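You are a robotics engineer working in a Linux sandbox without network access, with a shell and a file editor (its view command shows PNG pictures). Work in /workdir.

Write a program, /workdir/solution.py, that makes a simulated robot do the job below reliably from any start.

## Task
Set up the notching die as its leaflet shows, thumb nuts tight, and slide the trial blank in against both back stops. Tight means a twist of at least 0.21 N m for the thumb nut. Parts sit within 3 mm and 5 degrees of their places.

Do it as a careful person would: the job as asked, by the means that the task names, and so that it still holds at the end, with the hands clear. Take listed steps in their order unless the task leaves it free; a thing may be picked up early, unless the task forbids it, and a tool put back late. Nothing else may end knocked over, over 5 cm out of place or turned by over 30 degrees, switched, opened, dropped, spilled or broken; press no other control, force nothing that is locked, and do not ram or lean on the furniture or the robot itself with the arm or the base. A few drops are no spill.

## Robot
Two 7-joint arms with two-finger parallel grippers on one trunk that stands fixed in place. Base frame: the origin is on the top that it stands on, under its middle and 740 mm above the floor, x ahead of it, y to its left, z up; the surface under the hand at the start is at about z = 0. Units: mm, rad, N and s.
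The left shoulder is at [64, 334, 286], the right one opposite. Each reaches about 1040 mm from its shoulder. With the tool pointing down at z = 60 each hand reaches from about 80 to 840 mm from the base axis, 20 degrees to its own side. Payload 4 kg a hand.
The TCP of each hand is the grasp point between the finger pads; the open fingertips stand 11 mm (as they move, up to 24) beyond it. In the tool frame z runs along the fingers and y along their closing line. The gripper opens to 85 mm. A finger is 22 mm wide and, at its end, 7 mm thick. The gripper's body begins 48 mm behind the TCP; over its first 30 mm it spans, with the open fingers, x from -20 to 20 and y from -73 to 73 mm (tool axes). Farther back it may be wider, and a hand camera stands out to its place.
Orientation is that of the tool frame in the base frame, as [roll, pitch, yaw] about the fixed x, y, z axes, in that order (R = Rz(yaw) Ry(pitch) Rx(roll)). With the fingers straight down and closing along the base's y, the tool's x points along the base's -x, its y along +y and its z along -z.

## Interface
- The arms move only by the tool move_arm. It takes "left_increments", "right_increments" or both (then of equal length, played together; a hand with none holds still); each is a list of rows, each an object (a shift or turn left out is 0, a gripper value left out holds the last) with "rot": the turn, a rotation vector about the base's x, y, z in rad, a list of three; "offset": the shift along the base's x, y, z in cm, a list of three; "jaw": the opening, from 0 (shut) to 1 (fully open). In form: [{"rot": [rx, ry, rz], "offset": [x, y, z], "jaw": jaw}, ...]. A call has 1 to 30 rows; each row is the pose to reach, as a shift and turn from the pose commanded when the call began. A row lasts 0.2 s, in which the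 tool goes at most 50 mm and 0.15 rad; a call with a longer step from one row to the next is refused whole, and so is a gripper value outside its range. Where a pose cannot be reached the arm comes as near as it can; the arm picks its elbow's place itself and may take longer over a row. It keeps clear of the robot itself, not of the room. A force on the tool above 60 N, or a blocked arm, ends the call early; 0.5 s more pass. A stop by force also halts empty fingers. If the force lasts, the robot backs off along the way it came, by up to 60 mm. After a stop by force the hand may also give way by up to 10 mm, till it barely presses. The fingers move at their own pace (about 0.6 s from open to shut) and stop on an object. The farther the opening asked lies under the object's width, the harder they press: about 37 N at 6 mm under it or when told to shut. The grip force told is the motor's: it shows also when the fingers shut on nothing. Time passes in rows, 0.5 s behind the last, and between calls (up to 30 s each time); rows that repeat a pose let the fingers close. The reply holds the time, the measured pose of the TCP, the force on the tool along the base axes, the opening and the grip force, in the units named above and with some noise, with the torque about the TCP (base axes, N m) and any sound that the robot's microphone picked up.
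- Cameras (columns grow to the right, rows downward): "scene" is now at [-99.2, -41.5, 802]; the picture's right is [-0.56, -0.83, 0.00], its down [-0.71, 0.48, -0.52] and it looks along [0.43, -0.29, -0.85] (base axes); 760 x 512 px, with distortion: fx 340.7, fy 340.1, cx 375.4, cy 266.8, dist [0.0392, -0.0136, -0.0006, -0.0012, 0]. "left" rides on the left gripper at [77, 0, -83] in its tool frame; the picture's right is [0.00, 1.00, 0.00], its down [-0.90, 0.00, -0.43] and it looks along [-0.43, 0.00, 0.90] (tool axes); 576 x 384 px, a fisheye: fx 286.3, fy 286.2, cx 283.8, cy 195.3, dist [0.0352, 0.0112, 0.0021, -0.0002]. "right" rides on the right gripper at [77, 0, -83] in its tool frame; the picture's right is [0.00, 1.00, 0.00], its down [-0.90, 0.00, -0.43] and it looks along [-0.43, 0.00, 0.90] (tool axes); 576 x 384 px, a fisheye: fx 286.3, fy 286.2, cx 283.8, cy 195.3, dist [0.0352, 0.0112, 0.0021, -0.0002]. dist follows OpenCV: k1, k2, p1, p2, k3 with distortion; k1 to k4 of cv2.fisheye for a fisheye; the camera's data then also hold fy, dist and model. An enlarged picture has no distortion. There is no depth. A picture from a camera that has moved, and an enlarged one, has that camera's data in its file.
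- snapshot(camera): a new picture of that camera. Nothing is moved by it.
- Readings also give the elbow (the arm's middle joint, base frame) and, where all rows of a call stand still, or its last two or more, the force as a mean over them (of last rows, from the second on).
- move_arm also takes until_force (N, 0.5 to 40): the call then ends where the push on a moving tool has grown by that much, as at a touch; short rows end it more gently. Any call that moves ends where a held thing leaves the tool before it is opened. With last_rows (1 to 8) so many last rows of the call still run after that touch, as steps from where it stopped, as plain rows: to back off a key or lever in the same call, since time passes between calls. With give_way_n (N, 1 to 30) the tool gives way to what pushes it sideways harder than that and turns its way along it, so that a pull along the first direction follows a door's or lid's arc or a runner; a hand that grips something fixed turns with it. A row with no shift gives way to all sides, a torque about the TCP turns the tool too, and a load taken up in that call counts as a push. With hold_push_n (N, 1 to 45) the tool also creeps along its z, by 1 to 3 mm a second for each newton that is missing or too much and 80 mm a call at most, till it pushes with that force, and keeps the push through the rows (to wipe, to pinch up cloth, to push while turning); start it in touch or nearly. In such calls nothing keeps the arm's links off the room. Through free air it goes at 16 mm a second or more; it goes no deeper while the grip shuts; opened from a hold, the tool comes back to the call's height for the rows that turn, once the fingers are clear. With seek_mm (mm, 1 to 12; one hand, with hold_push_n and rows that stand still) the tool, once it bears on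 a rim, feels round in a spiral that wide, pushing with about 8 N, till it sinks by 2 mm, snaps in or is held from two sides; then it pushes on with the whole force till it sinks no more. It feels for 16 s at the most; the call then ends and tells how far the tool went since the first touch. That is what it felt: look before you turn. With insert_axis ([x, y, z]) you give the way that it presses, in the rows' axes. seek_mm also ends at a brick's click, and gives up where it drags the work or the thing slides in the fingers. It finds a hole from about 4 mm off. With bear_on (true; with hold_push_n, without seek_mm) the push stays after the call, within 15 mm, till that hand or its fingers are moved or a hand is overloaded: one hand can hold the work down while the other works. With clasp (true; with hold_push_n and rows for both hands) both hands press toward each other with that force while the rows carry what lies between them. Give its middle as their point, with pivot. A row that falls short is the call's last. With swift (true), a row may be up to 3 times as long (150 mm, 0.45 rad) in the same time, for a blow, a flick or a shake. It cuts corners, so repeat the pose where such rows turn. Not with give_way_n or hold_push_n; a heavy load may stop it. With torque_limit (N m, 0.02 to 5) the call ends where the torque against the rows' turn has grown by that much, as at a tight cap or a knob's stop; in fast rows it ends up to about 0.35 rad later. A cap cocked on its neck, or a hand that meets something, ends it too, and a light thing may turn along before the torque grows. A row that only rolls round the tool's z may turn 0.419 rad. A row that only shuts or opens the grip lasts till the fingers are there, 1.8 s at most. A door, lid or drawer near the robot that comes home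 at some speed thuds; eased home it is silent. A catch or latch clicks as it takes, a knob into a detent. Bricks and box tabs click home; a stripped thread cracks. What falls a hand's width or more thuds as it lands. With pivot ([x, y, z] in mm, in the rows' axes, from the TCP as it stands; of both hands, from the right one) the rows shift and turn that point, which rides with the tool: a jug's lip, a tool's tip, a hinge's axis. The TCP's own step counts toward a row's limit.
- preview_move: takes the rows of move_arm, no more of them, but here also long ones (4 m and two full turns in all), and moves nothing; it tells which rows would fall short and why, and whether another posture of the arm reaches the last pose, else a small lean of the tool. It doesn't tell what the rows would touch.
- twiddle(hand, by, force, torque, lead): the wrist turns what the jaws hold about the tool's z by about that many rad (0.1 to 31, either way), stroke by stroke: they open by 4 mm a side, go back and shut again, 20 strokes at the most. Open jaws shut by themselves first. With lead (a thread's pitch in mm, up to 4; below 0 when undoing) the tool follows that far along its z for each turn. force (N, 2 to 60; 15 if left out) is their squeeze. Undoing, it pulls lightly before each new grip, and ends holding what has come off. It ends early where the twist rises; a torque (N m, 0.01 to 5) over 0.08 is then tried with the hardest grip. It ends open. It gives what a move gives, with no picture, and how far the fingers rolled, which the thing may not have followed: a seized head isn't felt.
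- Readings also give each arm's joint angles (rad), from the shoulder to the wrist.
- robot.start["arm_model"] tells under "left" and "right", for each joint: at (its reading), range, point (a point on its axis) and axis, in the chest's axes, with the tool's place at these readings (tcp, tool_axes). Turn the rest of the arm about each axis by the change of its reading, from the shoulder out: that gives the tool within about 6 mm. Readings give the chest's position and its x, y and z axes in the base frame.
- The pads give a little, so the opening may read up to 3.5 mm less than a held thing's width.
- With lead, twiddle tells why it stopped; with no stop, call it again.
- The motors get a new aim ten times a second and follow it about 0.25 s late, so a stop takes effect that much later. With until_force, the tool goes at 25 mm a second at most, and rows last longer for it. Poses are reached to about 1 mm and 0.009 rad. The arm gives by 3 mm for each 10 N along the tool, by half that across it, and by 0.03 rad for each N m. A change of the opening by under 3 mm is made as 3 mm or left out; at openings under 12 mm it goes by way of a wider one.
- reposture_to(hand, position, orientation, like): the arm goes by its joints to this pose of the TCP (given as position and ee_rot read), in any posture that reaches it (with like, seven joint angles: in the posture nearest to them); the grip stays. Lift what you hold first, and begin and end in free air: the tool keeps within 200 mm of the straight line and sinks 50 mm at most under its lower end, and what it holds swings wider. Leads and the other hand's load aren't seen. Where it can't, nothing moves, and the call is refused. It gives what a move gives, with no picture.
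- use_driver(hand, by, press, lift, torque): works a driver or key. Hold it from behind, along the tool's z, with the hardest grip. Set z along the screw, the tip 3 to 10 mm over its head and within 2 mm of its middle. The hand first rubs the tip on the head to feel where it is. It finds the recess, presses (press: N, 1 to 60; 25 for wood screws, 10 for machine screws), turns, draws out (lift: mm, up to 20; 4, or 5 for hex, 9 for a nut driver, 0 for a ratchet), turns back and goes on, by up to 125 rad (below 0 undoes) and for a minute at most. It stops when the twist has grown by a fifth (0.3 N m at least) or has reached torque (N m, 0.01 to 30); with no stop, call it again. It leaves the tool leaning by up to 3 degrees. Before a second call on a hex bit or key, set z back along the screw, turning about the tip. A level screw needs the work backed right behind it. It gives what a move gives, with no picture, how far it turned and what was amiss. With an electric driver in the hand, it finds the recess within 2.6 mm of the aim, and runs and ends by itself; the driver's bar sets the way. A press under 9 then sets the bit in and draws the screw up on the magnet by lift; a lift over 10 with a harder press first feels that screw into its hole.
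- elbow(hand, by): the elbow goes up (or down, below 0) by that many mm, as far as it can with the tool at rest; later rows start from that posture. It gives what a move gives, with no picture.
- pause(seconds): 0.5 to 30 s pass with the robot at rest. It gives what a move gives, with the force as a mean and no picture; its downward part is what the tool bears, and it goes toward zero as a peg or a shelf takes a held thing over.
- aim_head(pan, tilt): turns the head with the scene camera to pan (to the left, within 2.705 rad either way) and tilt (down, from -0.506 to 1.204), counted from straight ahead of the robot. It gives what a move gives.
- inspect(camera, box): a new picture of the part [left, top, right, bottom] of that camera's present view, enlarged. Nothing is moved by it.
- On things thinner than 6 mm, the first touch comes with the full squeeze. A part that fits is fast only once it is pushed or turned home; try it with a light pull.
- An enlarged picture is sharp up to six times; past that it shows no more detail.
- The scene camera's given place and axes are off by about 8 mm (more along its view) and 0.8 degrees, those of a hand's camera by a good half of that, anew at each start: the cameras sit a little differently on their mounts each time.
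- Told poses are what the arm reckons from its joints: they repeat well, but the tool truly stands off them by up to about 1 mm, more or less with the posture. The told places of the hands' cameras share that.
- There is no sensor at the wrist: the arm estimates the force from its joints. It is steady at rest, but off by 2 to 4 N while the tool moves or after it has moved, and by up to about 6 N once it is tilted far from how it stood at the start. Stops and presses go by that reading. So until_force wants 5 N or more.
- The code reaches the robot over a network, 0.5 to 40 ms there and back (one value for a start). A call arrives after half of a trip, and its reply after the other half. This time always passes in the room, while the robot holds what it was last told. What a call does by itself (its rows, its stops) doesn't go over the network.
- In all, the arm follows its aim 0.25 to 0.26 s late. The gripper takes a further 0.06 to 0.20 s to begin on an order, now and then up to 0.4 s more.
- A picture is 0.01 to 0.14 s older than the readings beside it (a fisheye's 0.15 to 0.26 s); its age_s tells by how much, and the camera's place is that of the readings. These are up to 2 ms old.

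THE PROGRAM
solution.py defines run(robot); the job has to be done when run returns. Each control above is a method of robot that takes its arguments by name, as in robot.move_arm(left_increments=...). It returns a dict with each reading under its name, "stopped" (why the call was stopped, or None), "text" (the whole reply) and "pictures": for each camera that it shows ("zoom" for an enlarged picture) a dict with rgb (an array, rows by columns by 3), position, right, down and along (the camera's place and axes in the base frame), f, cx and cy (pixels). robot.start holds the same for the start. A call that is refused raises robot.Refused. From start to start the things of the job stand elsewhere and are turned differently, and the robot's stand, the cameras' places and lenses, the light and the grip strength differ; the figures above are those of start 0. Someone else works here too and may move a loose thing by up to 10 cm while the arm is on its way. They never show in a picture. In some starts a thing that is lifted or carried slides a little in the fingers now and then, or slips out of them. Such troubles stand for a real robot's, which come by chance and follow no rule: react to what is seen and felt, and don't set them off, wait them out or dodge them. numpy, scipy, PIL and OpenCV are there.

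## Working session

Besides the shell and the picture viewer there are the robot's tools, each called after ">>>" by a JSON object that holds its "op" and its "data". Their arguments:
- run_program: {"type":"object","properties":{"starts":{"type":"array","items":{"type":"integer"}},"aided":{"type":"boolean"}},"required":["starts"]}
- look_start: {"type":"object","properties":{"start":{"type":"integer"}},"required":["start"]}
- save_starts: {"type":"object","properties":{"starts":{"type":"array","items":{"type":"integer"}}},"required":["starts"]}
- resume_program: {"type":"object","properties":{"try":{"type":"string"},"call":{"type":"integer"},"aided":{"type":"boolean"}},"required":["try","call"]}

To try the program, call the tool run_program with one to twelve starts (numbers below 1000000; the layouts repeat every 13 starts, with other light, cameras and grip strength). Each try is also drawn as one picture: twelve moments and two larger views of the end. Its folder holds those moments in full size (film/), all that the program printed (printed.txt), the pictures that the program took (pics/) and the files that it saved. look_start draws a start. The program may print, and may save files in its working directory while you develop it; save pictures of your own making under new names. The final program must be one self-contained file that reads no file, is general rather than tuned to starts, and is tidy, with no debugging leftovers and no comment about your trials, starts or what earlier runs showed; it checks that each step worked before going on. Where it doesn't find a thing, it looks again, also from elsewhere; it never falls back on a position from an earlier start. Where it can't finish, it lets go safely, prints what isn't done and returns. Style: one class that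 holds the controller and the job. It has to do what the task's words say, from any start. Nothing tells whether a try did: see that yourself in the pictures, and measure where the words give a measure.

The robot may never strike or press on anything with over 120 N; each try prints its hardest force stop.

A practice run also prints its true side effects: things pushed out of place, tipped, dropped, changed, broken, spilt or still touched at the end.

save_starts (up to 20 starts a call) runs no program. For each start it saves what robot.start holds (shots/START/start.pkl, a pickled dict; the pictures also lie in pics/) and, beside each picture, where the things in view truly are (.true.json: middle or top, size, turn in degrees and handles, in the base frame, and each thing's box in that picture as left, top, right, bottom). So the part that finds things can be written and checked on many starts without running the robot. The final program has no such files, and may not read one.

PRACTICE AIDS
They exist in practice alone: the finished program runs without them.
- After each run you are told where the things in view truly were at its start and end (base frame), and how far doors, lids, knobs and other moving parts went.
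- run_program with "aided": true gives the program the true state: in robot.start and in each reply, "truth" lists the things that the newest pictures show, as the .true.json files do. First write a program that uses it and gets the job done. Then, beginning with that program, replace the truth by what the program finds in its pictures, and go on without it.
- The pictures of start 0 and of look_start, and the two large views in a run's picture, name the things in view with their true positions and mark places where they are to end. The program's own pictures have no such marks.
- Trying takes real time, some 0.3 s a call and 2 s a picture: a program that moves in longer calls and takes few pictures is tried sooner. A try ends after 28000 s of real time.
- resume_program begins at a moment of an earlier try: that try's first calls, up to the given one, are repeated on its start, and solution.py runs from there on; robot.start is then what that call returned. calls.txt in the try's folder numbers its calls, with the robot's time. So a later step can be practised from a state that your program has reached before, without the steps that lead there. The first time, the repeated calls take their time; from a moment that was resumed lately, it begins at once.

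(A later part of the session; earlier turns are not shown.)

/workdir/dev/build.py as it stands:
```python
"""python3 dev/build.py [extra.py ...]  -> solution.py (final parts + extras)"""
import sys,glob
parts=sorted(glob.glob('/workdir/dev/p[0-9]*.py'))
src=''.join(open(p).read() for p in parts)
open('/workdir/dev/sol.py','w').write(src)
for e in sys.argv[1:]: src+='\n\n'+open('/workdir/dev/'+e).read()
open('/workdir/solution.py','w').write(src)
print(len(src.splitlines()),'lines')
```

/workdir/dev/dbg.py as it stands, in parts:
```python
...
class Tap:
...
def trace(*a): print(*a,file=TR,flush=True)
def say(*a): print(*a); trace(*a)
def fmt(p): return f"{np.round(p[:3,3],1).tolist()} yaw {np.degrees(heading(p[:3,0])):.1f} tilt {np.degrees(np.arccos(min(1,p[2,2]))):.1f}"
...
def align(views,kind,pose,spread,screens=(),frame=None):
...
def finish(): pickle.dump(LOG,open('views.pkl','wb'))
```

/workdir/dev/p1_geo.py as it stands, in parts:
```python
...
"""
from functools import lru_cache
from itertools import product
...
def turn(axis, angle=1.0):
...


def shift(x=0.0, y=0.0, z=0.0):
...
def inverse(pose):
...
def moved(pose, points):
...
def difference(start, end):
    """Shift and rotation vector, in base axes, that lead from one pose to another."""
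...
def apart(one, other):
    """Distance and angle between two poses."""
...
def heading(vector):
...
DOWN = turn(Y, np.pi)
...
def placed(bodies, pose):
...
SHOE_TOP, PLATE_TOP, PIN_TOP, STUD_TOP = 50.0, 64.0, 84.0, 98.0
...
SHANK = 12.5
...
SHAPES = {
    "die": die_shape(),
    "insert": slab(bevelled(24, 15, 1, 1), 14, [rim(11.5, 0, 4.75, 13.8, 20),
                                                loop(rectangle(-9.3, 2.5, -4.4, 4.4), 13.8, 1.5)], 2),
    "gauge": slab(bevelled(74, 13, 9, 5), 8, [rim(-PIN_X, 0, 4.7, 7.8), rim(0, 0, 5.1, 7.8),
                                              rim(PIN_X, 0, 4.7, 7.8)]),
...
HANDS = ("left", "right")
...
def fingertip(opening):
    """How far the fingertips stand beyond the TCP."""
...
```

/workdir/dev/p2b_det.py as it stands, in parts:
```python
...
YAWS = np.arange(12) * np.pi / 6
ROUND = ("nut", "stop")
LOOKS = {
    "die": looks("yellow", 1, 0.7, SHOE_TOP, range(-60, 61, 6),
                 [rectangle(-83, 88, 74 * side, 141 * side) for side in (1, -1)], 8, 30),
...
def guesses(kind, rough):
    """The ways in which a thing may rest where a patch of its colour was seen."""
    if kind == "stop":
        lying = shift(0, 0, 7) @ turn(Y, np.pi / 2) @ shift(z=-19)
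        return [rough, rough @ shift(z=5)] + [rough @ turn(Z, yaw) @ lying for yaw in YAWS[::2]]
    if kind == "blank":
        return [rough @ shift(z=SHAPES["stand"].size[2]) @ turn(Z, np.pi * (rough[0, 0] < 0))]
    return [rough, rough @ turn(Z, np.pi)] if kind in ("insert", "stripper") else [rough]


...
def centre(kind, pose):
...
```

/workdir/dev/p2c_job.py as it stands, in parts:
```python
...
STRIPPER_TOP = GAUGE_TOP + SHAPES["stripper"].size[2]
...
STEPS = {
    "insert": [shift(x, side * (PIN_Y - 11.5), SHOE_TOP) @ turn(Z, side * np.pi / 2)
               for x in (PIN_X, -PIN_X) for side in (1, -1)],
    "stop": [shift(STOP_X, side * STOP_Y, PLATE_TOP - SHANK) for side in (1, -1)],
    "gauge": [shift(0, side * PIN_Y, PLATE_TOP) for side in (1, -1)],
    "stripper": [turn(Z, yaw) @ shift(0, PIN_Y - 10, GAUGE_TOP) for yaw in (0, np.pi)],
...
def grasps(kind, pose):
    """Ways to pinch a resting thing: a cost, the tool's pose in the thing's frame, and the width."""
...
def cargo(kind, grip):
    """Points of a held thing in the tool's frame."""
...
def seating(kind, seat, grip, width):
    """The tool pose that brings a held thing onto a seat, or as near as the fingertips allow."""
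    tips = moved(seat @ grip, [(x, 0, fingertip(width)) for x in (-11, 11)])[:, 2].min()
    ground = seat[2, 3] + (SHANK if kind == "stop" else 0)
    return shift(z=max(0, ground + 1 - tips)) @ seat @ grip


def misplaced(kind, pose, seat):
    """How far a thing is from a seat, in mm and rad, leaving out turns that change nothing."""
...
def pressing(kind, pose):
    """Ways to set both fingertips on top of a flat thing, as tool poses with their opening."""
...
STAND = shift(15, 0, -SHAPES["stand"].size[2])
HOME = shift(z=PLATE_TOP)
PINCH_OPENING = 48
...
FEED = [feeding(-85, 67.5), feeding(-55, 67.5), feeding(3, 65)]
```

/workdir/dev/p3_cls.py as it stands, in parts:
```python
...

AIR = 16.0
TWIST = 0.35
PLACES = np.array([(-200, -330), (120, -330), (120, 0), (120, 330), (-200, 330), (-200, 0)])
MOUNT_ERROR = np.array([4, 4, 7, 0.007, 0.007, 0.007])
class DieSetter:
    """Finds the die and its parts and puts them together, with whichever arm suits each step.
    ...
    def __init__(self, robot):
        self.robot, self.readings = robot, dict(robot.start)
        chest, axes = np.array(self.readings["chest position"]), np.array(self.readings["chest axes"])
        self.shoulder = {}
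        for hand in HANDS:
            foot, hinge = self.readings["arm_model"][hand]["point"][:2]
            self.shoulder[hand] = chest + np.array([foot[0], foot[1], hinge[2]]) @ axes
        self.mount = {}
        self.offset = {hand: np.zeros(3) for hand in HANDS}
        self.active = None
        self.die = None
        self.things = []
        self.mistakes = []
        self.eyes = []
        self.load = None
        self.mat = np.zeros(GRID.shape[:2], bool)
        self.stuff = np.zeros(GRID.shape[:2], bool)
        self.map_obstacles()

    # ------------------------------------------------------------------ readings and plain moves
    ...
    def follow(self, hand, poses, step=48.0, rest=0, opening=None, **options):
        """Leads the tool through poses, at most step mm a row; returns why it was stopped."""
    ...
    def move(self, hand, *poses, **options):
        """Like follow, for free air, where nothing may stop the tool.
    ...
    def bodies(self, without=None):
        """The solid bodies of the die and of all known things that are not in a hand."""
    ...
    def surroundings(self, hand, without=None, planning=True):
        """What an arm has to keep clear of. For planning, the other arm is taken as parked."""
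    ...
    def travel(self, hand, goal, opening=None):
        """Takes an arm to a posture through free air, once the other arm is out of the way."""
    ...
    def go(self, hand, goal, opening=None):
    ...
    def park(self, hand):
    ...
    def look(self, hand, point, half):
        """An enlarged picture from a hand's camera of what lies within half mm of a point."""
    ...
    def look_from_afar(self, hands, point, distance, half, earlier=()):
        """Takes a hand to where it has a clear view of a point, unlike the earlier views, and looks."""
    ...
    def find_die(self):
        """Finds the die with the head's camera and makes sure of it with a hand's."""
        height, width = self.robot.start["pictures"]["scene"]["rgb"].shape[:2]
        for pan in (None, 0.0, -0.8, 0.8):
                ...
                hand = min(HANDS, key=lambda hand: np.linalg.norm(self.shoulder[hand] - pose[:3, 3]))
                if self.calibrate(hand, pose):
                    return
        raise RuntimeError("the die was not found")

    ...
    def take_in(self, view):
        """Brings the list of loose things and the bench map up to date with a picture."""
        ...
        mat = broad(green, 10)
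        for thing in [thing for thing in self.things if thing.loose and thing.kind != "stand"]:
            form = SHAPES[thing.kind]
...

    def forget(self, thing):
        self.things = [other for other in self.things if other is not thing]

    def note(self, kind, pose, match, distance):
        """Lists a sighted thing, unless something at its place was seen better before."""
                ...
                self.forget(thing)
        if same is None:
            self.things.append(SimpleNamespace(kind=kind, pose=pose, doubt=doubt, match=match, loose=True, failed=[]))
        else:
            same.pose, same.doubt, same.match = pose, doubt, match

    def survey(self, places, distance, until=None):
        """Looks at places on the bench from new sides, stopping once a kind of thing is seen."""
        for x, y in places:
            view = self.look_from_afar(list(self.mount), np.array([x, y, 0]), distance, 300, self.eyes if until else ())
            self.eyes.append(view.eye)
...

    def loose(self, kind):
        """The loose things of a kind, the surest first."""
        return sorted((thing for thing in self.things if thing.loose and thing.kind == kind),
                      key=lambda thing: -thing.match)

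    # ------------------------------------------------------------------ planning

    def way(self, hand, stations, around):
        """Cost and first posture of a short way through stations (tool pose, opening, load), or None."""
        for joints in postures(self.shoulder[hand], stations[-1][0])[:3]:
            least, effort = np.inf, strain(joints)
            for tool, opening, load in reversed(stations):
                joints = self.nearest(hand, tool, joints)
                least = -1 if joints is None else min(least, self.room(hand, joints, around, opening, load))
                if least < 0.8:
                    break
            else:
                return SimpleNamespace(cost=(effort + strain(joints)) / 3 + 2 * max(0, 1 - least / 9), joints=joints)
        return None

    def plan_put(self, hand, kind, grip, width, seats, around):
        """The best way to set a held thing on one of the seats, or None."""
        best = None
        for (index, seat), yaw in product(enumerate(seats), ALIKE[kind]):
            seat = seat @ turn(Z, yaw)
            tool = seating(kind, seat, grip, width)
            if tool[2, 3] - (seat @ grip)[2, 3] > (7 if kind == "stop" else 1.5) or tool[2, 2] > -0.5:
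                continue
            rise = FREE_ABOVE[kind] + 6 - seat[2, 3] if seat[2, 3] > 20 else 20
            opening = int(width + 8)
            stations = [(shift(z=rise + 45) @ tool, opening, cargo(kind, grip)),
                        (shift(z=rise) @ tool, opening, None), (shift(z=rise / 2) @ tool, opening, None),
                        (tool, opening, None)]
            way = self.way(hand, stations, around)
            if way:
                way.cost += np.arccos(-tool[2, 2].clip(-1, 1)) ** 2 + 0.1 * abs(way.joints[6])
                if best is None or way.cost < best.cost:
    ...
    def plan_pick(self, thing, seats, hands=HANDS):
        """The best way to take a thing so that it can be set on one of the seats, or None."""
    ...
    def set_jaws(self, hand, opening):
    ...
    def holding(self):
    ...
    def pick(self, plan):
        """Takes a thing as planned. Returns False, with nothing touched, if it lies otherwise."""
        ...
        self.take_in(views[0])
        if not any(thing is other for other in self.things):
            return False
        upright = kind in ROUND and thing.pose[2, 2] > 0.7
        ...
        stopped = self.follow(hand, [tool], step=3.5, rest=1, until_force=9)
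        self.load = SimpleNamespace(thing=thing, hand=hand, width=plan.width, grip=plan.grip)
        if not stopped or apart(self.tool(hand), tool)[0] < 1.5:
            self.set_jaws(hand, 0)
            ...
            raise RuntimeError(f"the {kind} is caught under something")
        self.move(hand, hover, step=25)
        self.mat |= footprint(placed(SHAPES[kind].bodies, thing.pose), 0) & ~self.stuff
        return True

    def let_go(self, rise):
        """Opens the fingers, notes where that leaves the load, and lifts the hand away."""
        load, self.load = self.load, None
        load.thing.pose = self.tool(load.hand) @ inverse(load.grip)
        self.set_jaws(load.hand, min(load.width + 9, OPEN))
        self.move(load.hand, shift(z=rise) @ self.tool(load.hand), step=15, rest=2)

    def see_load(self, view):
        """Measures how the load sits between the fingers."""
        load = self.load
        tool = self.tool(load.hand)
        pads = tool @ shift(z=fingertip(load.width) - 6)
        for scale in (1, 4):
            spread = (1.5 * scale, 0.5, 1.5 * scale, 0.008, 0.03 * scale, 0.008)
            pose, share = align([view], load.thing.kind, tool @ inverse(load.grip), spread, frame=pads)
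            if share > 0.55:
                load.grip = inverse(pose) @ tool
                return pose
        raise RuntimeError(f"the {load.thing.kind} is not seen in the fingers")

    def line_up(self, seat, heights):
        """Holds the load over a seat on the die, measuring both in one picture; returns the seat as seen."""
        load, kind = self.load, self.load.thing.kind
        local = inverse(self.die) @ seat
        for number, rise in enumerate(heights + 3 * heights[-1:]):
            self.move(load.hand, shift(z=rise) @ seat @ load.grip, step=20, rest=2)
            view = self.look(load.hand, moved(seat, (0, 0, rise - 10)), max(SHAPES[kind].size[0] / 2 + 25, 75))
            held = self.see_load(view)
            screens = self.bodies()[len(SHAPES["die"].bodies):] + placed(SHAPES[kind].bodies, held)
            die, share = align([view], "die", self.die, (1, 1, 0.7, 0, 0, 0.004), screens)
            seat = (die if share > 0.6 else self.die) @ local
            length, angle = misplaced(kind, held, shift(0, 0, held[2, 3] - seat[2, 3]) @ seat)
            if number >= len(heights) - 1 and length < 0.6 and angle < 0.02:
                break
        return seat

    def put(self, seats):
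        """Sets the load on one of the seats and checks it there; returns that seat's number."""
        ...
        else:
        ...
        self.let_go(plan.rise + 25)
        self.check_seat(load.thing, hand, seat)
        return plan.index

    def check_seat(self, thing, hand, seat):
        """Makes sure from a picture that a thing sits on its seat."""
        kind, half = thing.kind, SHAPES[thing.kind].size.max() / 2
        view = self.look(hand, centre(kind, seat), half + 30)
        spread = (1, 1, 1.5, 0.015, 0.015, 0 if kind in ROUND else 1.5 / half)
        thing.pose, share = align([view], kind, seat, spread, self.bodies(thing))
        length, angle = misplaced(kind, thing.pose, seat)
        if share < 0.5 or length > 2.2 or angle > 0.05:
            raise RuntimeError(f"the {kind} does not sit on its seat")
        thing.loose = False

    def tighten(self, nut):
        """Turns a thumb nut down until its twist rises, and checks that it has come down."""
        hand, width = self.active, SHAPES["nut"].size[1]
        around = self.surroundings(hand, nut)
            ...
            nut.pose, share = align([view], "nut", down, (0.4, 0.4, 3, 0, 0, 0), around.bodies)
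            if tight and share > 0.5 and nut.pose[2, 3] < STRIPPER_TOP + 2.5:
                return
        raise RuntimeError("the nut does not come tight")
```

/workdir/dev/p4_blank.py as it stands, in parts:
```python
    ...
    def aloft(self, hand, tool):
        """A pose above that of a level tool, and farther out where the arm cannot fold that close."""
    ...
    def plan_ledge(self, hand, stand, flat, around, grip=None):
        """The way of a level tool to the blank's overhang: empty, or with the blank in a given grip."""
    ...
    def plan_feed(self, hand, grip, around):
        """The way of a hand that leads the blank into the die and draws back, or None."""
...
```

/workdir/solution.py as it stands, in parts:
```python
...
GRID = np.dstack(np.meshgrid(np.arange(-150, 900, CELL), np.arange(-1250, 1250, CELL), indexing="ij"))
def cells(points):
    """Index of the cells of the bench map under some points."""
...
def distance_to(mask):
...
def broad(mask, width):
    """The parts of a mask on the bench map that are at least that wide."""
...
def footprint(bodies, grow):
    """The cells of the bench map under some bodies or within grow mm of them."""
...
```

```bash
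cd /workdir/dev; python3 - <<'E'
s=open('p3_cls.py').read()
def rep(old,new):
    global s
    assert s.count(old)==1,(s.count(old),old)
    s=s.replace(old,new)
def between(a,b,new):
    global s
    i=s.index(a); j=s.index(b,i) if b else len(s)
    s=s[:i]+new+s[j:]
rep("        self.mistakes = []\n","        self.mistakes = []\n        self.last_seen = {}\n")
rep('''        self.things = [other for other in self.things if other is not thing]
''','''        self.things = [other for other in self.things if other is not thing]
        self.last_seen[thing.kind] = thing.pose[:2, 3]
''')
rep('''[thing for thing in self.things if thing.loose and thing.kind != "stand"]''','''[thing for thing in self.things if thing.loose]''')
rep('''        if same is None:
            self.things.append(SimpleNamespace(kind=kind, pose=pose, doubt=doubt, match=match, loose=True, failed=[]))
        else:
            same.pose, same.doubt, same.match = pose, doubt, match
''','''        if same is None:
            self.things.append(SimpleNamespace(kind=kind, pose=pose, doubt=doubt, match=match, loose=True, failed=[]))
            return
        reversed_ = kind in ("gauge", "blank") and pose[:3, 0] @ same.pose[:3, 0] < 0
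        same.pose, same.doubt, same.match = pose @ turn(Z, np.pi * reversed_), doubt, match
''')
between("    def loose(self, kind):","    # ------------------------------------------------------------------ planning",'''    def loose(self, kind):
        """The loose things of a kind, the surest first."""
        return sorted((thing for thing in self.things if thing.loose and thing.kind == kind),
                      key=lambda thing: -thing.match)

    def find(self, kind):
        """The loose things of a kind; if none is known, looks round its last place and then all over."""
        if not self.loose(kind) and kind in self.last_seen:
            self.survey(3 * [self.last_seen.pop(kind)], 340, kind)
        for places, distance in ((PLACES, 400), (0.6 * PLACES, 330), (1.4 * PLACES, 400)):
            if not self.loose(kind):
                self.survey(self.die[:2, 3] + places, distance, kind)
        if not self.loose(kind):
            self.mistakes.clear()
            raise RuntimeError(f"no {kind} was found")
        return self.loose(kind)

    def free_bench(self, thing):
        """The distance of each cell of the bench map from all that is neither bare mat nor that thing."""
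        own = footprint(placed(SHAPES[thing.kind].bodies, thing.pose), 14) & ~self.stuff
        gaps = ~broad(~(self.mat | own), 8)
        return distance_to(~gaps | self.stuff | footprint(self.bodies(thing), 0))

    def free_spots(self, thing):
        """Poses in which a thing could rest on the bench near where it is, with room all round."""
        room = self.free_bench(thing) > SHAPES[thing.kind].size.max() / 2 + 35
        room &= (GRID[..., 0] > 230) & (abs(GRID[..., 1] - self.die[1, 3]) < 420)
        away, spots = np.linalg.norm(GRID - thing.pose[:2, 3], axis=2), []
        lying = thing.kind == "stop" and (thing.pose[2, 2] < 0.7 or self.load is not None)
        while room.any() and len(spots) < 12:
            spot = GRID[room][away[room].argmin()]
            spots += [shift(*spot) @ turn(Z, yaw) @ (LYING if lying else np.eye(4)) for yaw in YAWS[::3]]
            room &= np.linalg.norm(GRID - spot, axis=2) > 90
        return spots

''')
rep('''        self.load = SimpleNamespace(thing=thing, hand=hand, width=plan.width, grip=plan.grip)
        if not stopped''','''        self.load = SimpleNamespace(thing=thing, hand=hand, width=plan.width, grip=plan.grip)
        if not stopped''')
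rep('''        self.move(hand, hover, step=25)
        self.mat |= footprint(placed(SHAPES[kind].bodies, thing.pose), 0) & ~self.stuff
        return True
''','''        self.mat |= footprint(placed(SHAPES[kind].bodies, thing.pose), 0) & ~self.stuff
        self.move(hand, hover, step=25)
        return True

    def set_aside(self, spots):
        """Sets the load down on the bench, at one of some spots."""
        load, hand = self.load, self.load.hand
        plan = self.plan_put(hand, load.thing.kind, load.grip, load.width, spots, self.surroundings(hand))
        if plan is None:
            raise RuntimeError(f"there is no place to set the {load.thing.kind} down")
        self.travel(hand, plan.joints)
        tool = seating(load.thing.kind, plan.seat, load.grip, load.width)
        self.move(hand, shift(z=plan.rise) @ tool, step=20)
        self.follow(hand, [shift(z=-1) @ tool], step=3, rest=1, until_force=8)
        self.let_go(60)

    def plan_drag(self, thing):
        """The best way to slide a flat thing, with the fingertips on its top, to where it can be pinched."""
        kind, free, best = thing.kind, self.free_bench(thing), None
        rim_points = moved(thing.pose, SHAPES[kind].edges[:, :3])
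        own = footprint(placed(SHAPES[kind].bodies, thing.pose), 3)
        for hand in self.mount:
            around = self.surroundings(hand, thing)
            for length, yaw in product((15, 30, 50, 80, 120, 180, 250), np.arange(24) * np.pi / 12):
                slide, cost = length * turn(Z, yaw)[:3, 0], length / 60
                swept = cells(np.vstack([rim_points + slide * k for k in np.linspace(0, 1, length // 4)]))
                if best and cost >= best.cost or ((free[swept] < 5) & ~own[swept]).any():
                    continue
                goal = shift(*slide) @ thing.pose
                ways = [self.way(hand, [(shift(z=rise) @ goal @ grip, int(width + 12), load) for rise, load in
                                        ((90, cargo(kind, grip)), (20, cargo(kind, grip)), (0, None))], around)
                        for _, grip, width in grasps(kind, goal)[:2]]
                cost += min((way.cost for way in ways if way), default=np.inf)
                for tool, opening in pressing(kind, thing.pose) if cost < (best.cost if best else np.inf) else ():
                    stations = [shift(z=100), shift(z=30), shift(), shift(*slide / 2), shift(*slide), shift(*slide + 100 * Z)]
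                    way = self.way(hand, [(station @ tool, opening, None) for station in stations], around)
                    if way and (best is None or cost + way.cost < best.cost):
                        best = SimpleNamespace(cost=cost + way.cost, hand=hand, joints=way.joints, tool=tool,
                                               opening=opening, slide=slide)
        return best

    def drag(self, thing, plan):
        hand, planned = plan.hand, thing.pose
        self.travel(hand, plan.joints, plan.opening)
        self.take_in(self.look(hand, centre(thing.kind, planned), 160))
        if not self.knows(thing) or misplaced(thing.kind, thing.pose, planned)[0] > 4:
            return
        self.move(hand, shift(z=12) @ plan.tool, step=25)
        if not self.follow(hand, [shift(z=-5) @ plan.tool], step=3, until_force=6):
            raise RuntimeError(f"the {thing.kind} is not under the fingertips")
        start = self.tool(hand)
        self.follow(hand, 6 * [start] + [shift(*plan.slide) @ start], step=3 + np.linalg.norm(plan.slide) / 14,
                    rest=1, hold_push_n=28)
        self.follow(hand, [shift(z=15) @ self.tool(hand)], step=5)
        thing.pose, thing.doubt = shift(*plan.slide) @ planned, np.inf
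        self.move(hand, shift(*plan.slide + 100 * Z) @ plan.tool, step=25, rest=2)
        self.take_in(self.look(hand, centre(thing.kind, thing.pose), 160))

    def bring_out(self, thing):
        """Looks closer at a thing that cannot be taken for its seat and, if that is all, moves it."""
        if thing.doubt > 330:
            self.survey(2 * [thing.pose[:2, 3]], 260, "")
            thing.doubt = min(thing.doubt, 330)
            return
        plan = thing.kind != "stop" and self.plan_drag(thing)
        if plan:
            return self.drag(thing, plan)
        spots = self.free_spots(thing)
        plan = self.plan_pick(thing, spots)
        if plan is None:
            self.mistakes.append((thing.kind, thing.pose))
            self.forget(thing)
            raise RuntimeError(f"the {thing.kind} cannot be reached")
        if self.pick(plan):
            self.set_aside(spots)
''')
rep('''        if not any(thing is other for other in self.things):
            return False''','''        if not self.knows(thing):
            return False''')
rep('''    def forget(self, thing):''','''    def knows(self, thing):
        return any(thing is other for other in self.things)

    def forget(self, thing):''')
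rep('''        load.thing.pose = self.tool(load.hand) @ inverse(load.grip)
''','''        load.thing.pose, load.thing.doubt = self.tool(load.hand) @ inverse(load.grip), np.inf
''')
rep('''            screens = self.bodies()[len(SHAPES["die"].bodies):] + placed(SHAPES[kind].bodies, held)
            die, share = align([view], "die", self.die, (1, 1, 0.7, 0, 0, 0.004), screens)
            seat = (die if share > 0.6 else self.die) @ local
''','''            seat = self.see_die(view, placed(SHAPES[kind].bodies, held)) @ local
''')
rep('''    def line_up(self, seat, heights):''','''    def see_die(self, view, screens=()):
        """The die's pose as one picture has it, so that the camera's errors cancel out."""
        screens = self.bodies()[len(SHAPES["die"].bodies):] + list(screens)
        die, share = align([view], "die", self.die, (1, 1, 1, 0, 0, 0.004), screens)
        return die if share > 0.6 else self.die

    def line_up(self, seat, heights):''')
rep("self.check_seat(load.thing, hand, seat)","self.check_seat(load.thing, hand, plan.seat)")
between("    def check_seat(","    def tighten(",'''    def check_seat(self, thing, hand, seat):
        """Makes sure from a picture that a thing sits on its seat."""
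        kind, half = thing.kind, SHAPES[thing.kind].size.max() / 2
        view = self.look(hand, centre(kind, seat), max(half + 30, 75))
        die = self.see_die(view)
        spread = (1, 1, 1.5, 0.015, 0.015, 0 if kind in ROUND else 1.5 / half)
        pose, share = align([view], kind, die @ inverse(self.die) @ seat, spread, self.bodies(thing))
        thing.pose = self.die @ inverse(die) @ pose
        length, angle = misplaced(kind, thing.pose, seat)
        if share < 0.5 or length > 2.5 or angle > 0.05:
            raise RuntimeError(f"the {kind} does not sit on its seat")
        thing.loose = False

''')
rep("nut.pose[2, 3] < STRIPPER_TOP + 2.5:\n                return\n        raise RuntimeError(\"the nut does not come tight\")\n","nut.pose[2, 3] < STRIPPER_TOP + 3.5:\n                return True\n        raise RuntimeError(\"the nut does not come tight\")\n")
rep("self.eyes if until else ())","() if until is None else self.eyes)")
open('p3_cls.py','w').write(s)

s=open('p2b_det.py').read()
rep('''        lying = shift(0, 0, 7) @ turn(Y, np.pi / 2) @ shift(z=-19)
''','')
rep("turn(Z, yaw) @ lying for","turn(Z, yaw) @ LYING for")
rep('ROUND = ("nut", "stop")\n','ROUND = ("nut", "stop")\nLYING = shift(0, 0, 7) @ turn(Y, np.pi / 2) @ shift(z=-19)\n')
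open('p2b_det.py','w').write(s)
s=open('p2c_job.py').read()
rep('''    ground = seat[2, 3] + (SHANK if kind == "stop" else 0)
''','''    ground = 0 if seat[2, 2] < 0.7 else seat[2, 3] + SHANK * (kind == "stop")
''')
open('p2c_job.py','w').write(s)
E
cat >> p4_blank.py <<'E'

    def see_blank(self):
        """Measures the blank from two sides; returns it and its stand."""
        blank, views = self.find("blank")[0], []
        for _ in range(2):
            views.append(self.look_from_afar(list(self.mount), blank.pose[:3, 3], 320, 260, [v.eye for v in views]))
            self.take_in(views[-1])
        pose, share = align(views, "blank", blank.pose, (3, 3, 0.7, 0, 0, 0.03), self.bodies(blank))
        if share < 0.6 or not self.knows(blank):
            self.forget(blank)
            raise RuntimeError("the blank is not where it was")
        blank.pose = pose
        if self.stand is None:
            self.stand = SimpleNamespace(kind="stand", pose=shift(z=-(pose @ STAND)[2, 3]) @ pose @ STAND, loose=False)
            self.things.append(self.stand)
        return blank

    def pinch(self, blank, ledge):
        """Takes the blank by its faces where it overhangs the stand."""
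        hand, views = ledge.hand, []
        self.travel(hand, ledge.joints, PINCH_OPENING)
        for near in (False, True):
            if near:
                self.move(hand, ledge.outside, step=12, rest=2)
            views.append(self.look(hand, blank.pose[:3, 3], 200))
        pose, share = align(views, "blank", blank.pose, (3, 3, 2, 0, 0, 0.02), self.bodies(blank))
        blank.failed.append(ledge.flat)
        if share < 0.5 or apart(pose, blank.pose)[0] > 9:
            raise RuntimeError("the blank lies otherwise than it was seen")
        if self.follow(hand, [ledge.tool], step=5, rest=1, until_force=8):
            self.move(hand, ledge.outside, step=8)
            raise RuntimeError("the fingers met something under the blank")
        self.load = SimpleNamespace(thing=blank, hand=hand, width=1, grip=ledge.grip)
        self.set_jaws(hand, 0)
        self.move(hand, shift(z=15) @ ledge.tool, self.aloft(hand, ledge.tool), step=8, rest=2)
        self.mat |= footprint(placed(SHAPES["blank"].bodies, blank.pose), 0) & ~self.stuff
        self.see_edge(self.look(hand, moved(self.tool(hand), (0, 0, 60)), 200))

    def see_edge(self, view):
        """Measures how the blank droops in the fingers, from the camera that sees it edge on."""
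        load = self.load
        tool = self.tool(load.hand)
        pose, share = align([view], "blank", tool @ inverse(load.grip), (0, 1, 0, 0.02, 0, 0.02), frame=tool)
        trace('edge', share, np.round(difference(load.grip, inverse(pose) @ tool) * (1, 1, 1, 57, 57, 57), 2))

    def lay_back(self, ledge):
        """Lays the held blank on its stand."""
        hand, blank = ledge.hand, self.load.thing
        self.travel(hand, ledge.joints)
        self.move(hand, shift(z=15) @ ledge.tool, step=10)
        self.follow(hand, [ledge.tool], step=3, rest=1, until_force=8)
        blank.pose, blank.doubt, self.load = ledge.flat @ inverse(self.load.grip), np.inf, None
        for opening in (16, 32, PINCH_OPENING):
            self.set_jaws(hand, opening)
        self.move(hand, ledge.outside, self.aloft(hand, ledge.outside), step=8)

    def feed(self):
        """Leads the held blank more than half way in under the strippers and lets go of it."""
        load, hand = self.load, self.load.hand
        way = self.plan_feed(hand, load.grip, self.surroundings(hand))
        if way is None:
            raise RuntimeError("the blank cannot be led into the die as it is held")
        self.travel(hand, way.joints)
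        poses = [self.die @ pose for pose in FEED]
        self.move(hand, poses[0] @ load.grip, step=10, rest=2)
        self.see_edge(self.look(hand, moved(self.tool(hand), (0, 0, 60)), 200))
        stopped = self.follow(hand, [pose @ load.grip for pose in poses[1:]], step=4.5, rest=1, until_force=10)
        self.look(hand, moved(self.tool(hand), (0, 0, 60)), 200)
        if stopped:
            self.move(hand, poses[0] @ load.grip, self.aloft(hand, poses[0] @ load.grip), step=8)
            raise RuntimeError("the blank does not go in under the strippers")
        self.load, load.thing.loose = None, False
        load.thing.pose = self.die @ HOME @ shift((inverse(self.die) @ poses[-1])[0, 3])
        self.set_jaws(hand, 14)
        outside = poses[-1] @ load.grip @ shift(z=-45)
        self.move(hand, outside, self.aloft(hand, outside), step=8)
        self.blank = load.thing

    def start_blank(self):
        """Gets the blank from its stand into the mouth of the die, if need be by way of a second grip."""
        blank = self.see_blank()
        ledge, back = self.plan_blank(blank, self.stand.pose)
        self.pinch(blank, ledge)
        if back:
            self.lay_back(back)
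            return False
        self.feed()
        return True

    def push_blank(self):
        """Pushes the blank on with the shut fingers; tells whether a picture shows it at both stops."""
        blank, options = self.blank, []
        height = PLATE_TOP - 10 + fingertip(0)
        for hand, yaw in product(self.mount, (0, np.pi)):
            tools = [self.die @ shift(x - 71, 0, height + z) @ turn(Z, yaw) @ DOWN
                     for x, z in ((-85, 110), (-85, 0), (0, 0), (-10, 110))]
            way = self.way(hand, [(tool, 0, None) for tool in tools], self.surroundings(hand, blank))
            options += [(way.cost + (hand != self.active) + 0.3 * (yaw > 0), hand, way.joints, tools)] if way else []
        if not options:
            raise RuntimeError("no hand can get behind the blank")
        _, hand, joints, tools = min(options, key=lambda option: option[0])
        self.travel(hand, joints, 0)
        offset = self.blank_offset(hand)
        behind = shift(*(offset[0] - 15) * self.die[:3, 0]) @ tools[2]
        self.move(hand, shift(z=110) @ behind, shift(z=30) @ behind, step=25)
        if self.follow(hand, [behind], step=5, until_force=7):
            raise RuntimeError("the fingers met something behind the blank")
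        self.follow(hand, [shift(*3 * self.die[:3, 0]) @ tools[2]], step=4.5, rest=1, until_force=7)
        self.move(hand, shift(*-10 * self.die[:3, 0]) @ self.tool(hand), tools[3], step=15, rest=2)
        offset = self.blank_offset(hand)
        return offset[0] > -1.2 and abs(offset[2]) < 2.5 and abs(offset[5]) < 0.012

    def blank_offset(self, hand):
        """How far the blank in the die is from home, along and about the die's axes."""
        view = self.look(hand, moved(self.die, (-30, 0, PLATE_TOP)), 190)
        die, fits = self.see_die(view), []
        for x in (0, -20, -40, -60):
            fits.append(align([view], "blank", die @ shift(x) @ HOME, (6, 0.3, 0.5, 0, 0, 0.005), self.bodies(self.blank)))
        pose, share = max(fits, key=lambda fit: fit[1])
        if share < 0.5:
            raise RuntimeError("the blank is not seen in the die")
        self.blank.pose = self.die @ inverse(die) @ pose
        return difference(HOME, inverse(die) @ pose)

    # ------------------------------------------------------------------ the job

    def fit_one(self, kind, seats):
        """Tries to put a part on one of the empty seats, which then leaves the list."""
        things = self.find(kind)[:len(seats)]
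        plans = [plan for plan in (self.plan_pick(thing, seats) for thing in things) if plan]
        if not plans:
            self.bring_out(things[0])
            return False
        plan = min(plans, key=lambda plan: plan.cost)
        if not self.pick(plan):
            return False
        seats.pop(self.put(seats))
        return True

    def recover(self):
        """After a mishap: gets the hand up into free air and rid of what it holds."""
        hand, load = self.active, self.load
        if load and not self.holding():
            load.thing.pose, self.load = self.tool(hand) @ inverse(load.grip), None
            self.forget(load.thing)
        if hand and self.tool(hand)[2, 3] < 150:
            self.follow(hand, [self.aloft(hand, self.tool(hand))], step=8, until_force=20)
        if self.load and load.thing.kind == "blank":
            flat = load.thing.pose @ load.grip
            back = self.plan_ledge(hand, self.stand.pose, flat, self.surroundings(hand), load.grip)
            if back is None:
                raise RuntimeError("the blank cannot be laid back")
            self.lay_back(back)
        elif self.load:
            self.set_aside(self.free_spots(load.thing))

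    def persist(self, step, *arguments):
        """Repeats a step until it tells that it is done."""
        for _ in range(TRIES):
            try:
                if self.load:
                    self.recover()
                if step(*arguments):
                    return
            except RuntimeError as mishap:
                print(f"Trying again, since {mishap}.")
                with suppress(RuntimeError):
                    self.recover()
        raise RuntimeError("it did not work in many tries")

    def give_up(self):
        """Lowers what a hand holds until it rests on something, and lets go."""
        if self.load:
            hand = self.load.hand
            self.follow(hand, [shift(z=10 - self.tool(hand)[2, 3]) @ self.tool(hand)], step=5, until_force=8)
            self.let_go(80)

    def work(self):
        try:
            self.persist(self.find_die)
            self.survey(self.die[:2, 3] + PLACES, 460)
            for kind, seats in STEPS.items():
                seats = [self.die @ seat for seat in seats]
                while seats:
                    self.persist(self.fit_one, kind, seats)
                self.undone.pop(0)
            for nut in [thing for thing in self.things if thing.kind == "nut" and not thing.loose]:
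                self.persist(self.tighten, nut)
            self.undone.pop(0)
            self.persist(self.start_blank)
            self.persist(self.push_blank)
            print("The die is set up and the blank is in.")
        except RuntimeError as reason:
            print(f"Stopped, since {reason}. Not done: {', '.join(self.undone)}.")
            with suppress(RuntimeError):
                self.give_up()
        with suppress(RuntimeError):
            for hand in HANDS:
                self.park(hand)


def run(robot):
    DieSetter(robot).work()
E
python3 - <<'E'
s=open('/workdir/dev/p3_cls.py').read()
s=s.replace("        self.load = None\n        self.mat","        self.load = None\n        self.stand = None\n        self.blank = None\n        self.undone = [f\"setting the {kind}s\" for kind in STEPS] + [\"tightening the nuts\", \"sliding the blank in\"]\n        self.mat")
s=s.replace("AIR = 16.0\n","AIR = 16.0\nTRIES = 10\n")
s=s.replace("                if self.calibrate(hand, pose):\n                    return\n","                if self.calibrate(hand, pose):\n                    return True\n")
open('/workdir/dev/p3_cls.py','w').write(s)
s=open('/workdir/dev/p1_geo.py').read()
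s=s.replace("from functools import","from contextlib import suppress\nfrom functools import")
open('/workdir/dev/p1_geo.py','w').write(s)
E
cat >> dbg.py <<'E'
import os
def wrap_method(name,show):
    f=getattr(DieSetter,name)
    def g(self,*a,**k):
        trace('>>',name,*[x.kind+' '+fmt(x.pose) if hasattr(x,'kind') else (x.thing.kind+' '+fmt(x.thing.pose)+f' {x.hand} cost {x.cost:.2f} tilt {np.degrees(np.arccos(-(x.thing.pose@x.grip)[2,2].clip(-1,1))):.0f}' if hasattr(x,'thing') else x if isinstance(x,str) else '' ) for x in a])
        try: r=f(self,*a,**k)
        except RuntimeError as e: trace('<< FAIL',name,e); raise
        if show: trace('<<',name,show(self,a,r))
        return r
    setattr(DieSetter,name,g)
def gf(p): return f"tip {np.round(moved(p,(0,0,24.3))).tolist()} dir {np.degrees(heading(p[:3,2])):.0f} roll {p[2,1]:.0f}"
for n,sh in dict(pick=lambda s,a,r:r,put=None,drag=None,bring_out=None,set_aside=None,recover=None,pinch=None,lay_back=None,feed=None,push_blank=lambda s,a,r:r,
    calibrate=lambda s,a,r:r and (fmt(s.die),np.round(s.last_fit.x[:6]*[1,1,1,1e3,1e3,1e3],1).tolist()),
    check_seat=lambda s,a,r:fmt(inverse(s.die)@a[0].pose),tighten=lambda s,a,r:fmt(inverse(s.die)@a[0].pose),
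    find=lambda s,a,r:[(np.round(t.pose[:3,3]).tolist(),round(float(t.match),2)) for t in r],
    blank_offset=lambda s,a,r:np.round(r,3).tolist(),see_blank=lambda s,a,r:fmt(r.pose),
    plan_blank=lambda s,a,r:(r[0].hand,gf(r[0].grip),round(float(r[0].cost),2),r[1] and gf(r[1].flat))).items(): wrap_method(n,sh)
def save_state(d,name):
    pickle.dump(({k:v for k,v in vars(d).items() if k not in('robot','readings')},d.robot.start),open(name+'.pkl','wb')); trace('STATE',name,'after call',d.robot.n)
def load_state(robot,path):
    st,start=pickle.load(open(path,'rb')); t=Tap(robot); now=dict(robot.start); t.start=start; d=DieSetter(t); vars(d).update(st); d.readings.update(now); return d
_persist=DieSetter.persist
def persist(self,step,*a):
    name=getattr(step,'__name__','')
    if name=='start_blank' or (name=='fit_one' and len(a[1])==len(STEPS[a[0]])): save_state(self,'state_'+(a[0] if a else 'blank'))
    return _persist(self,step,*a)
DieSetter.persist=persist
def run(robot):
    d=DieSetter(Tap(robot))
    try: d.work()
    except Exception: say(traceback.format_exc())
    finish()
E
cat > x5.py <<'E'
DieSetter.tighten=lambda self,nut: True
E
python3 build.py dbg.py x5.py; python3 -m pyflakes ../solution.py 2>&1 | head
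```

```text
1828 lines
python3.13: No module named pyflakes
```

>>> {"op": "run_program", "data": {"starts": [1,8,11], "aided": true}}

```text
start 1: the program ran to its end; ended at 1491 s after 583 calls; force stops 0; side effects: none; picture: runs/014_start1/film.png
truly, at the start (base frame, mm): die insert middle [159.0, 205.0, 7.0], turned -98.0 degrees; die insert middle [292.0, 548.0, 7.0], turned 17.0 degrees; die insert middle [442.0, -167.0, 7.0], turned 43.0 degrees; die insert middle [430.0, 4.0, 7.0], turned 39.0 degrees; back stop middle [173.0, -43.0, 15.0], turned 85.0 degrees; side gauge middle [566.0, 535.0, 4.0], turned 167.0 degrees; stripper bar middle [423.0, 421.0, 5.0], turned 32.0 degrees; back stop middle [149.0, -210.0, 15.0], turned -100.0 degrees; side gauge middle [89.0, -142.0, 4.0], turned 74.0 degrees; stripper bar middle [182.0, 56.0, 5.0], turned 25.0 degrees; trial blank middle [253.0, 426.0, 40.0], turned -98.0 degrees; thumb nut middle [329.0, -45.0, 8.0], turned 106.0 degrees; thumb nut middle [276.0, -72.0, 8.0], turned 81.0 degrees; die leaflet middle [603.0, 149.0, 133.0], turned -87.0 degrees; stop holder middle [291.0, -165.0, 9.0], turned -90.0 degrees; blank stand middle [268.0, 423.0, 20.0], turned -98.0 degrees
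truly, at the end (base frame, mm): die insert middle [274.0, 75.0, 57.0], turned -90.0 degrees; die insert middle [388.0, 75.0, 57.0], turned -90.0 degrees; die insert middle [388.0, 265.0, 57.0], turned 90.0 degrees; die insert middle [274.0, 265.0, 57.0], turned 90.0 degrees; back stop middle [398.0, 130.0, 66.0], turned 175.0 degrees; side gauge middle [331.0, 277.0, 68.0], turned 90.0 degrees; stripper bar middle [331.0, 73.0, 77.0], turned -90.0 degrees; back stop middle [399.0, 210.0, 66.0], turned -68.0 degrees; side gauge middle [331.0, 63.0, 68.0], turned 90.0 degrees; stripper bar middle [331.0, 266.0, 77.0], turned 90.0 degrees; trial blank middle [253.0, 426.0, 40.0], turned -98.0 degrees; thumb nut middle [323.0, 19.0, 8.0], turned 162.0 degrees; thumb nut middle [331.0, 63.0, 97.0], turned 108.0 degrees; folded work shirt middle [250.0, -602.0, 29.0], turned -89.0 degrees; clamp nut middle [236.0, 685.0, 9.0], turned 90.0 degrees; clamp nut middle [236.0, 625.0, 9.0], turned 90.0 degrees
Trying again, since the left hand did not get through: stopped in row 4 (left hand): the held thing left the tool; the commanded pose is now the measured one.
Trying again, since the left arm did not get through: stopped (left hand): the held thing left the tool; the commanded pose is now the measured one.
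Trying again, since the nut cannot be reached.
Trying again, since no nut was found.
Trying again, since the nut cannot be reached.
Trying again, since no nut was found.
Trying again, since the nut cannot be reached.
Stopped, since it did not work in many tries. Not done: setting the nuts, tightening the nuts, sliding the blank in.

start 8: the program ran to its end; ended at 1443 s after 524 calls; force stops 0; side effects: none; picture: runs/014_start8/film.png
truly, at the start (base frame, mm): die insert middle [171.0, 232.0, 7.0], turned 2.0 degrees; die insert middle [300.0, 370.0, 7.0], turned 166.0 degrees; die insert middle [108.0, -3.0, 7.0], turned 158.0 degrees; die insert middle [378.0, -282.0, 7.0], turned 57.0 degrees; back stop middle [278.0, -54.0, 7.0], turned -64.0 degrees; side gauge middle [441.0, 175.0, 4.0], turned -16.0 degrees; stripper bar middle [181.0, 457.0, 5.0], turned -148.0 degrees; back stop middle [330.0, -147.0, 15.0], turned 53.0 degrees; side gauge middle [105.0, -176.0, 4.0], turned 108.0 degrees; stripper bar middle [426.0, -149.0, 5.0], turned 58.0 degrees; trial blank middle [394.0, 456.0, 40.0], turned -73.0 degrees; thumb nut middle [203.0, 165.0, 8.0], turned 77.0 degrees; thumb nut middle [199.0, 80.0, 8.0], turned 30.0 degrees; stop holder middle [250.0, -104.0, 9.0], turned -63.0 degrees; die leaflet middle [630.0, 170.0, 133.0], turned -90.0 degrees; blank stand middle [408.0, 460.0, 20.0], turned -73.0 degrees
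truly, at the end (base frame, mm): die insert middle [388.0, 75.0, 57.0], turned -90.0 degrees; die insert middle [274.0, 265.0, 57.0], turned 90.0 degrees; die insert middle [388.0, 265.0, 57.0], turned 90.0 degrees; die insert middle [274.0, 75.0, 57.0], turned -90.0 degrees; back stop middle [398.0, 211.0, 66.0], turned -45.0 degrees; side gauge middle [441.0, 175.0, 4.0], turned -16.0 degrees; stripper bar middle [181.0, 457.0, 5.0], turned -148.0 degrees; back stop middle [399.0, 130.0, 66.0], turned 173.0 degrees; side gauge middle [331.0, 63.0, 68.0], turned -90.0 degrees; stripper bar middle [426.0, -149.0, 5.0], turned 58.0 degrees; trial blank middle [394.0, 456.0, 40.0], turned -73.0 degrees; thumb nut middle [203.0, 165.0, 8.0], turned 77.0 degrees; thumb nut middle [199.0, 80.0, 8.0], turned 30.0 degrees; folded work shirt middle [250.0, -602.0, 29.0], turned -89.0 degrees; clamp nut middle [236.0, 685.0, 9.0], turned 90.0 degrees; clamp nut middle [236.0, 625.0, 9.0], turned 90.0 degrees
Trying again, since reposture_to was refused: it found no way there; nothing moved.
Trying again, since the gauge cannot be reached.
Trying again, since no gauge was found.
Trying again, since the gauge cannot be reached.
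Trying again, since no gauge was found.
Trying again, since the gauge cannot be reached.
Trying again, since no gauge was found.
Stopped, since it did not work in many tries. Not done: setting the gauges, setting the strippers, setting the nuts, tightening the nuts, sliding the blank in.

start 11: the program ran to its end; ended at 1350 s after 440 calls; force stops 0; side effects: none; picture: runs/014_start11/film.png
truly, at the start (base frame, mm): die insert middle [460.0, -266.0, 7.0], turned 138.0 degrees; die insert middle [232.0, -48.0, 7.0], turned -6.0 degrees; die insert middle [216.0, -355.0, 7.0], turned -134.0 degrees; die insert middle [195.0, -646.0, 7.0], turned 43.0 degrees; back stop middle [225.0, -777.0, 20.0], turned -59.0 degrees; side gauge middle [599.0, -141.0, 4.0], turned 54.0 degrees; stripper bar middle [362.0, -141.0, 5.0], turned -3.0 degrees; back stop middle [317.0, -873.0, 15.0], turned 104.0 degrees; side gauge middle [421.0, -814.0, 4.0], turned 6.0 degrees; stripper bar middle [449.0, -475.0, 5.0], turned 17.0 degrees; trial blank middle [223.0, -192.0, 40.0], turned -126.0 degrees; thumb nut middle [357.0, -707.0, 8.0], turned 104.0 degrees; thumb nut middle [421.0, -600.0, 8.0], turned 101.0 degrees; stop holder middle [237.0, -796.0, 9.0], turned -59.0 degrees; hairpin strap middle [439.0, 55.0, 6.0], turned -90.0 degrees; hairpin strap middle [371.0, 55.0, 6.0], turned -90.0 degrees
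truly, at the end (base frame, mm): die insert middle [388.0, -335.0, 57.0], turned 90.0 degrees; die insert middle [275.0, -525.0, 57.0], turned -90.0 degrees; die insert middle [216.0, -355.0, 7.0], turned -134.0 degrees; die insert middle [388.0, -525.0, 57.0], turned -90.0 degrees; back stop middle [225.0, -777.0, 20.0], turned -59.0 degrees; side gauge middle [599.0, -141.0, 4.0], turned 54.0 degrees; stripper bar middle [362.0, -141.0, 5.0], turned -3.0 degrees; back stop middle [317.0, -873.0, 15.0], turned 104.0 degrees; side gauge middle [421.0, -814.0, 4.0], turned 6.0 degrees; stripper bar middle [449.0, -475.0, 5.0], turned 17.0 degrees; trial blank middle [223.0, -192.0, 40.0], turned -126.0 degrees; thumb nut middle [357.0, -707.0, 8.0], turned 104.0 degrees; thumb nut middle [421.0, -600.0, 8.0], turned 101.0 degrees; piercing die middle [256.0, 595.0, 15.0], turned -90.0 degrees; stop holder middle [237.0, -796.0, 9.0], turned -59.0 degrees
Trying again, since the insert cannot be reached.
Trying again, since no insert was found.
Trying again, since the insert cannot be reached.
Trying again, since no insert was found.
Trying again, since the insert cannot be reached.
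Trying again, since no insert was found.
Stopped, since it did not work in many tries. Not done: setting the inserts, setting the stops, setting the gauges, setting the strippers, setting the nuts, tightening the nuts, sliding the blank in.
```

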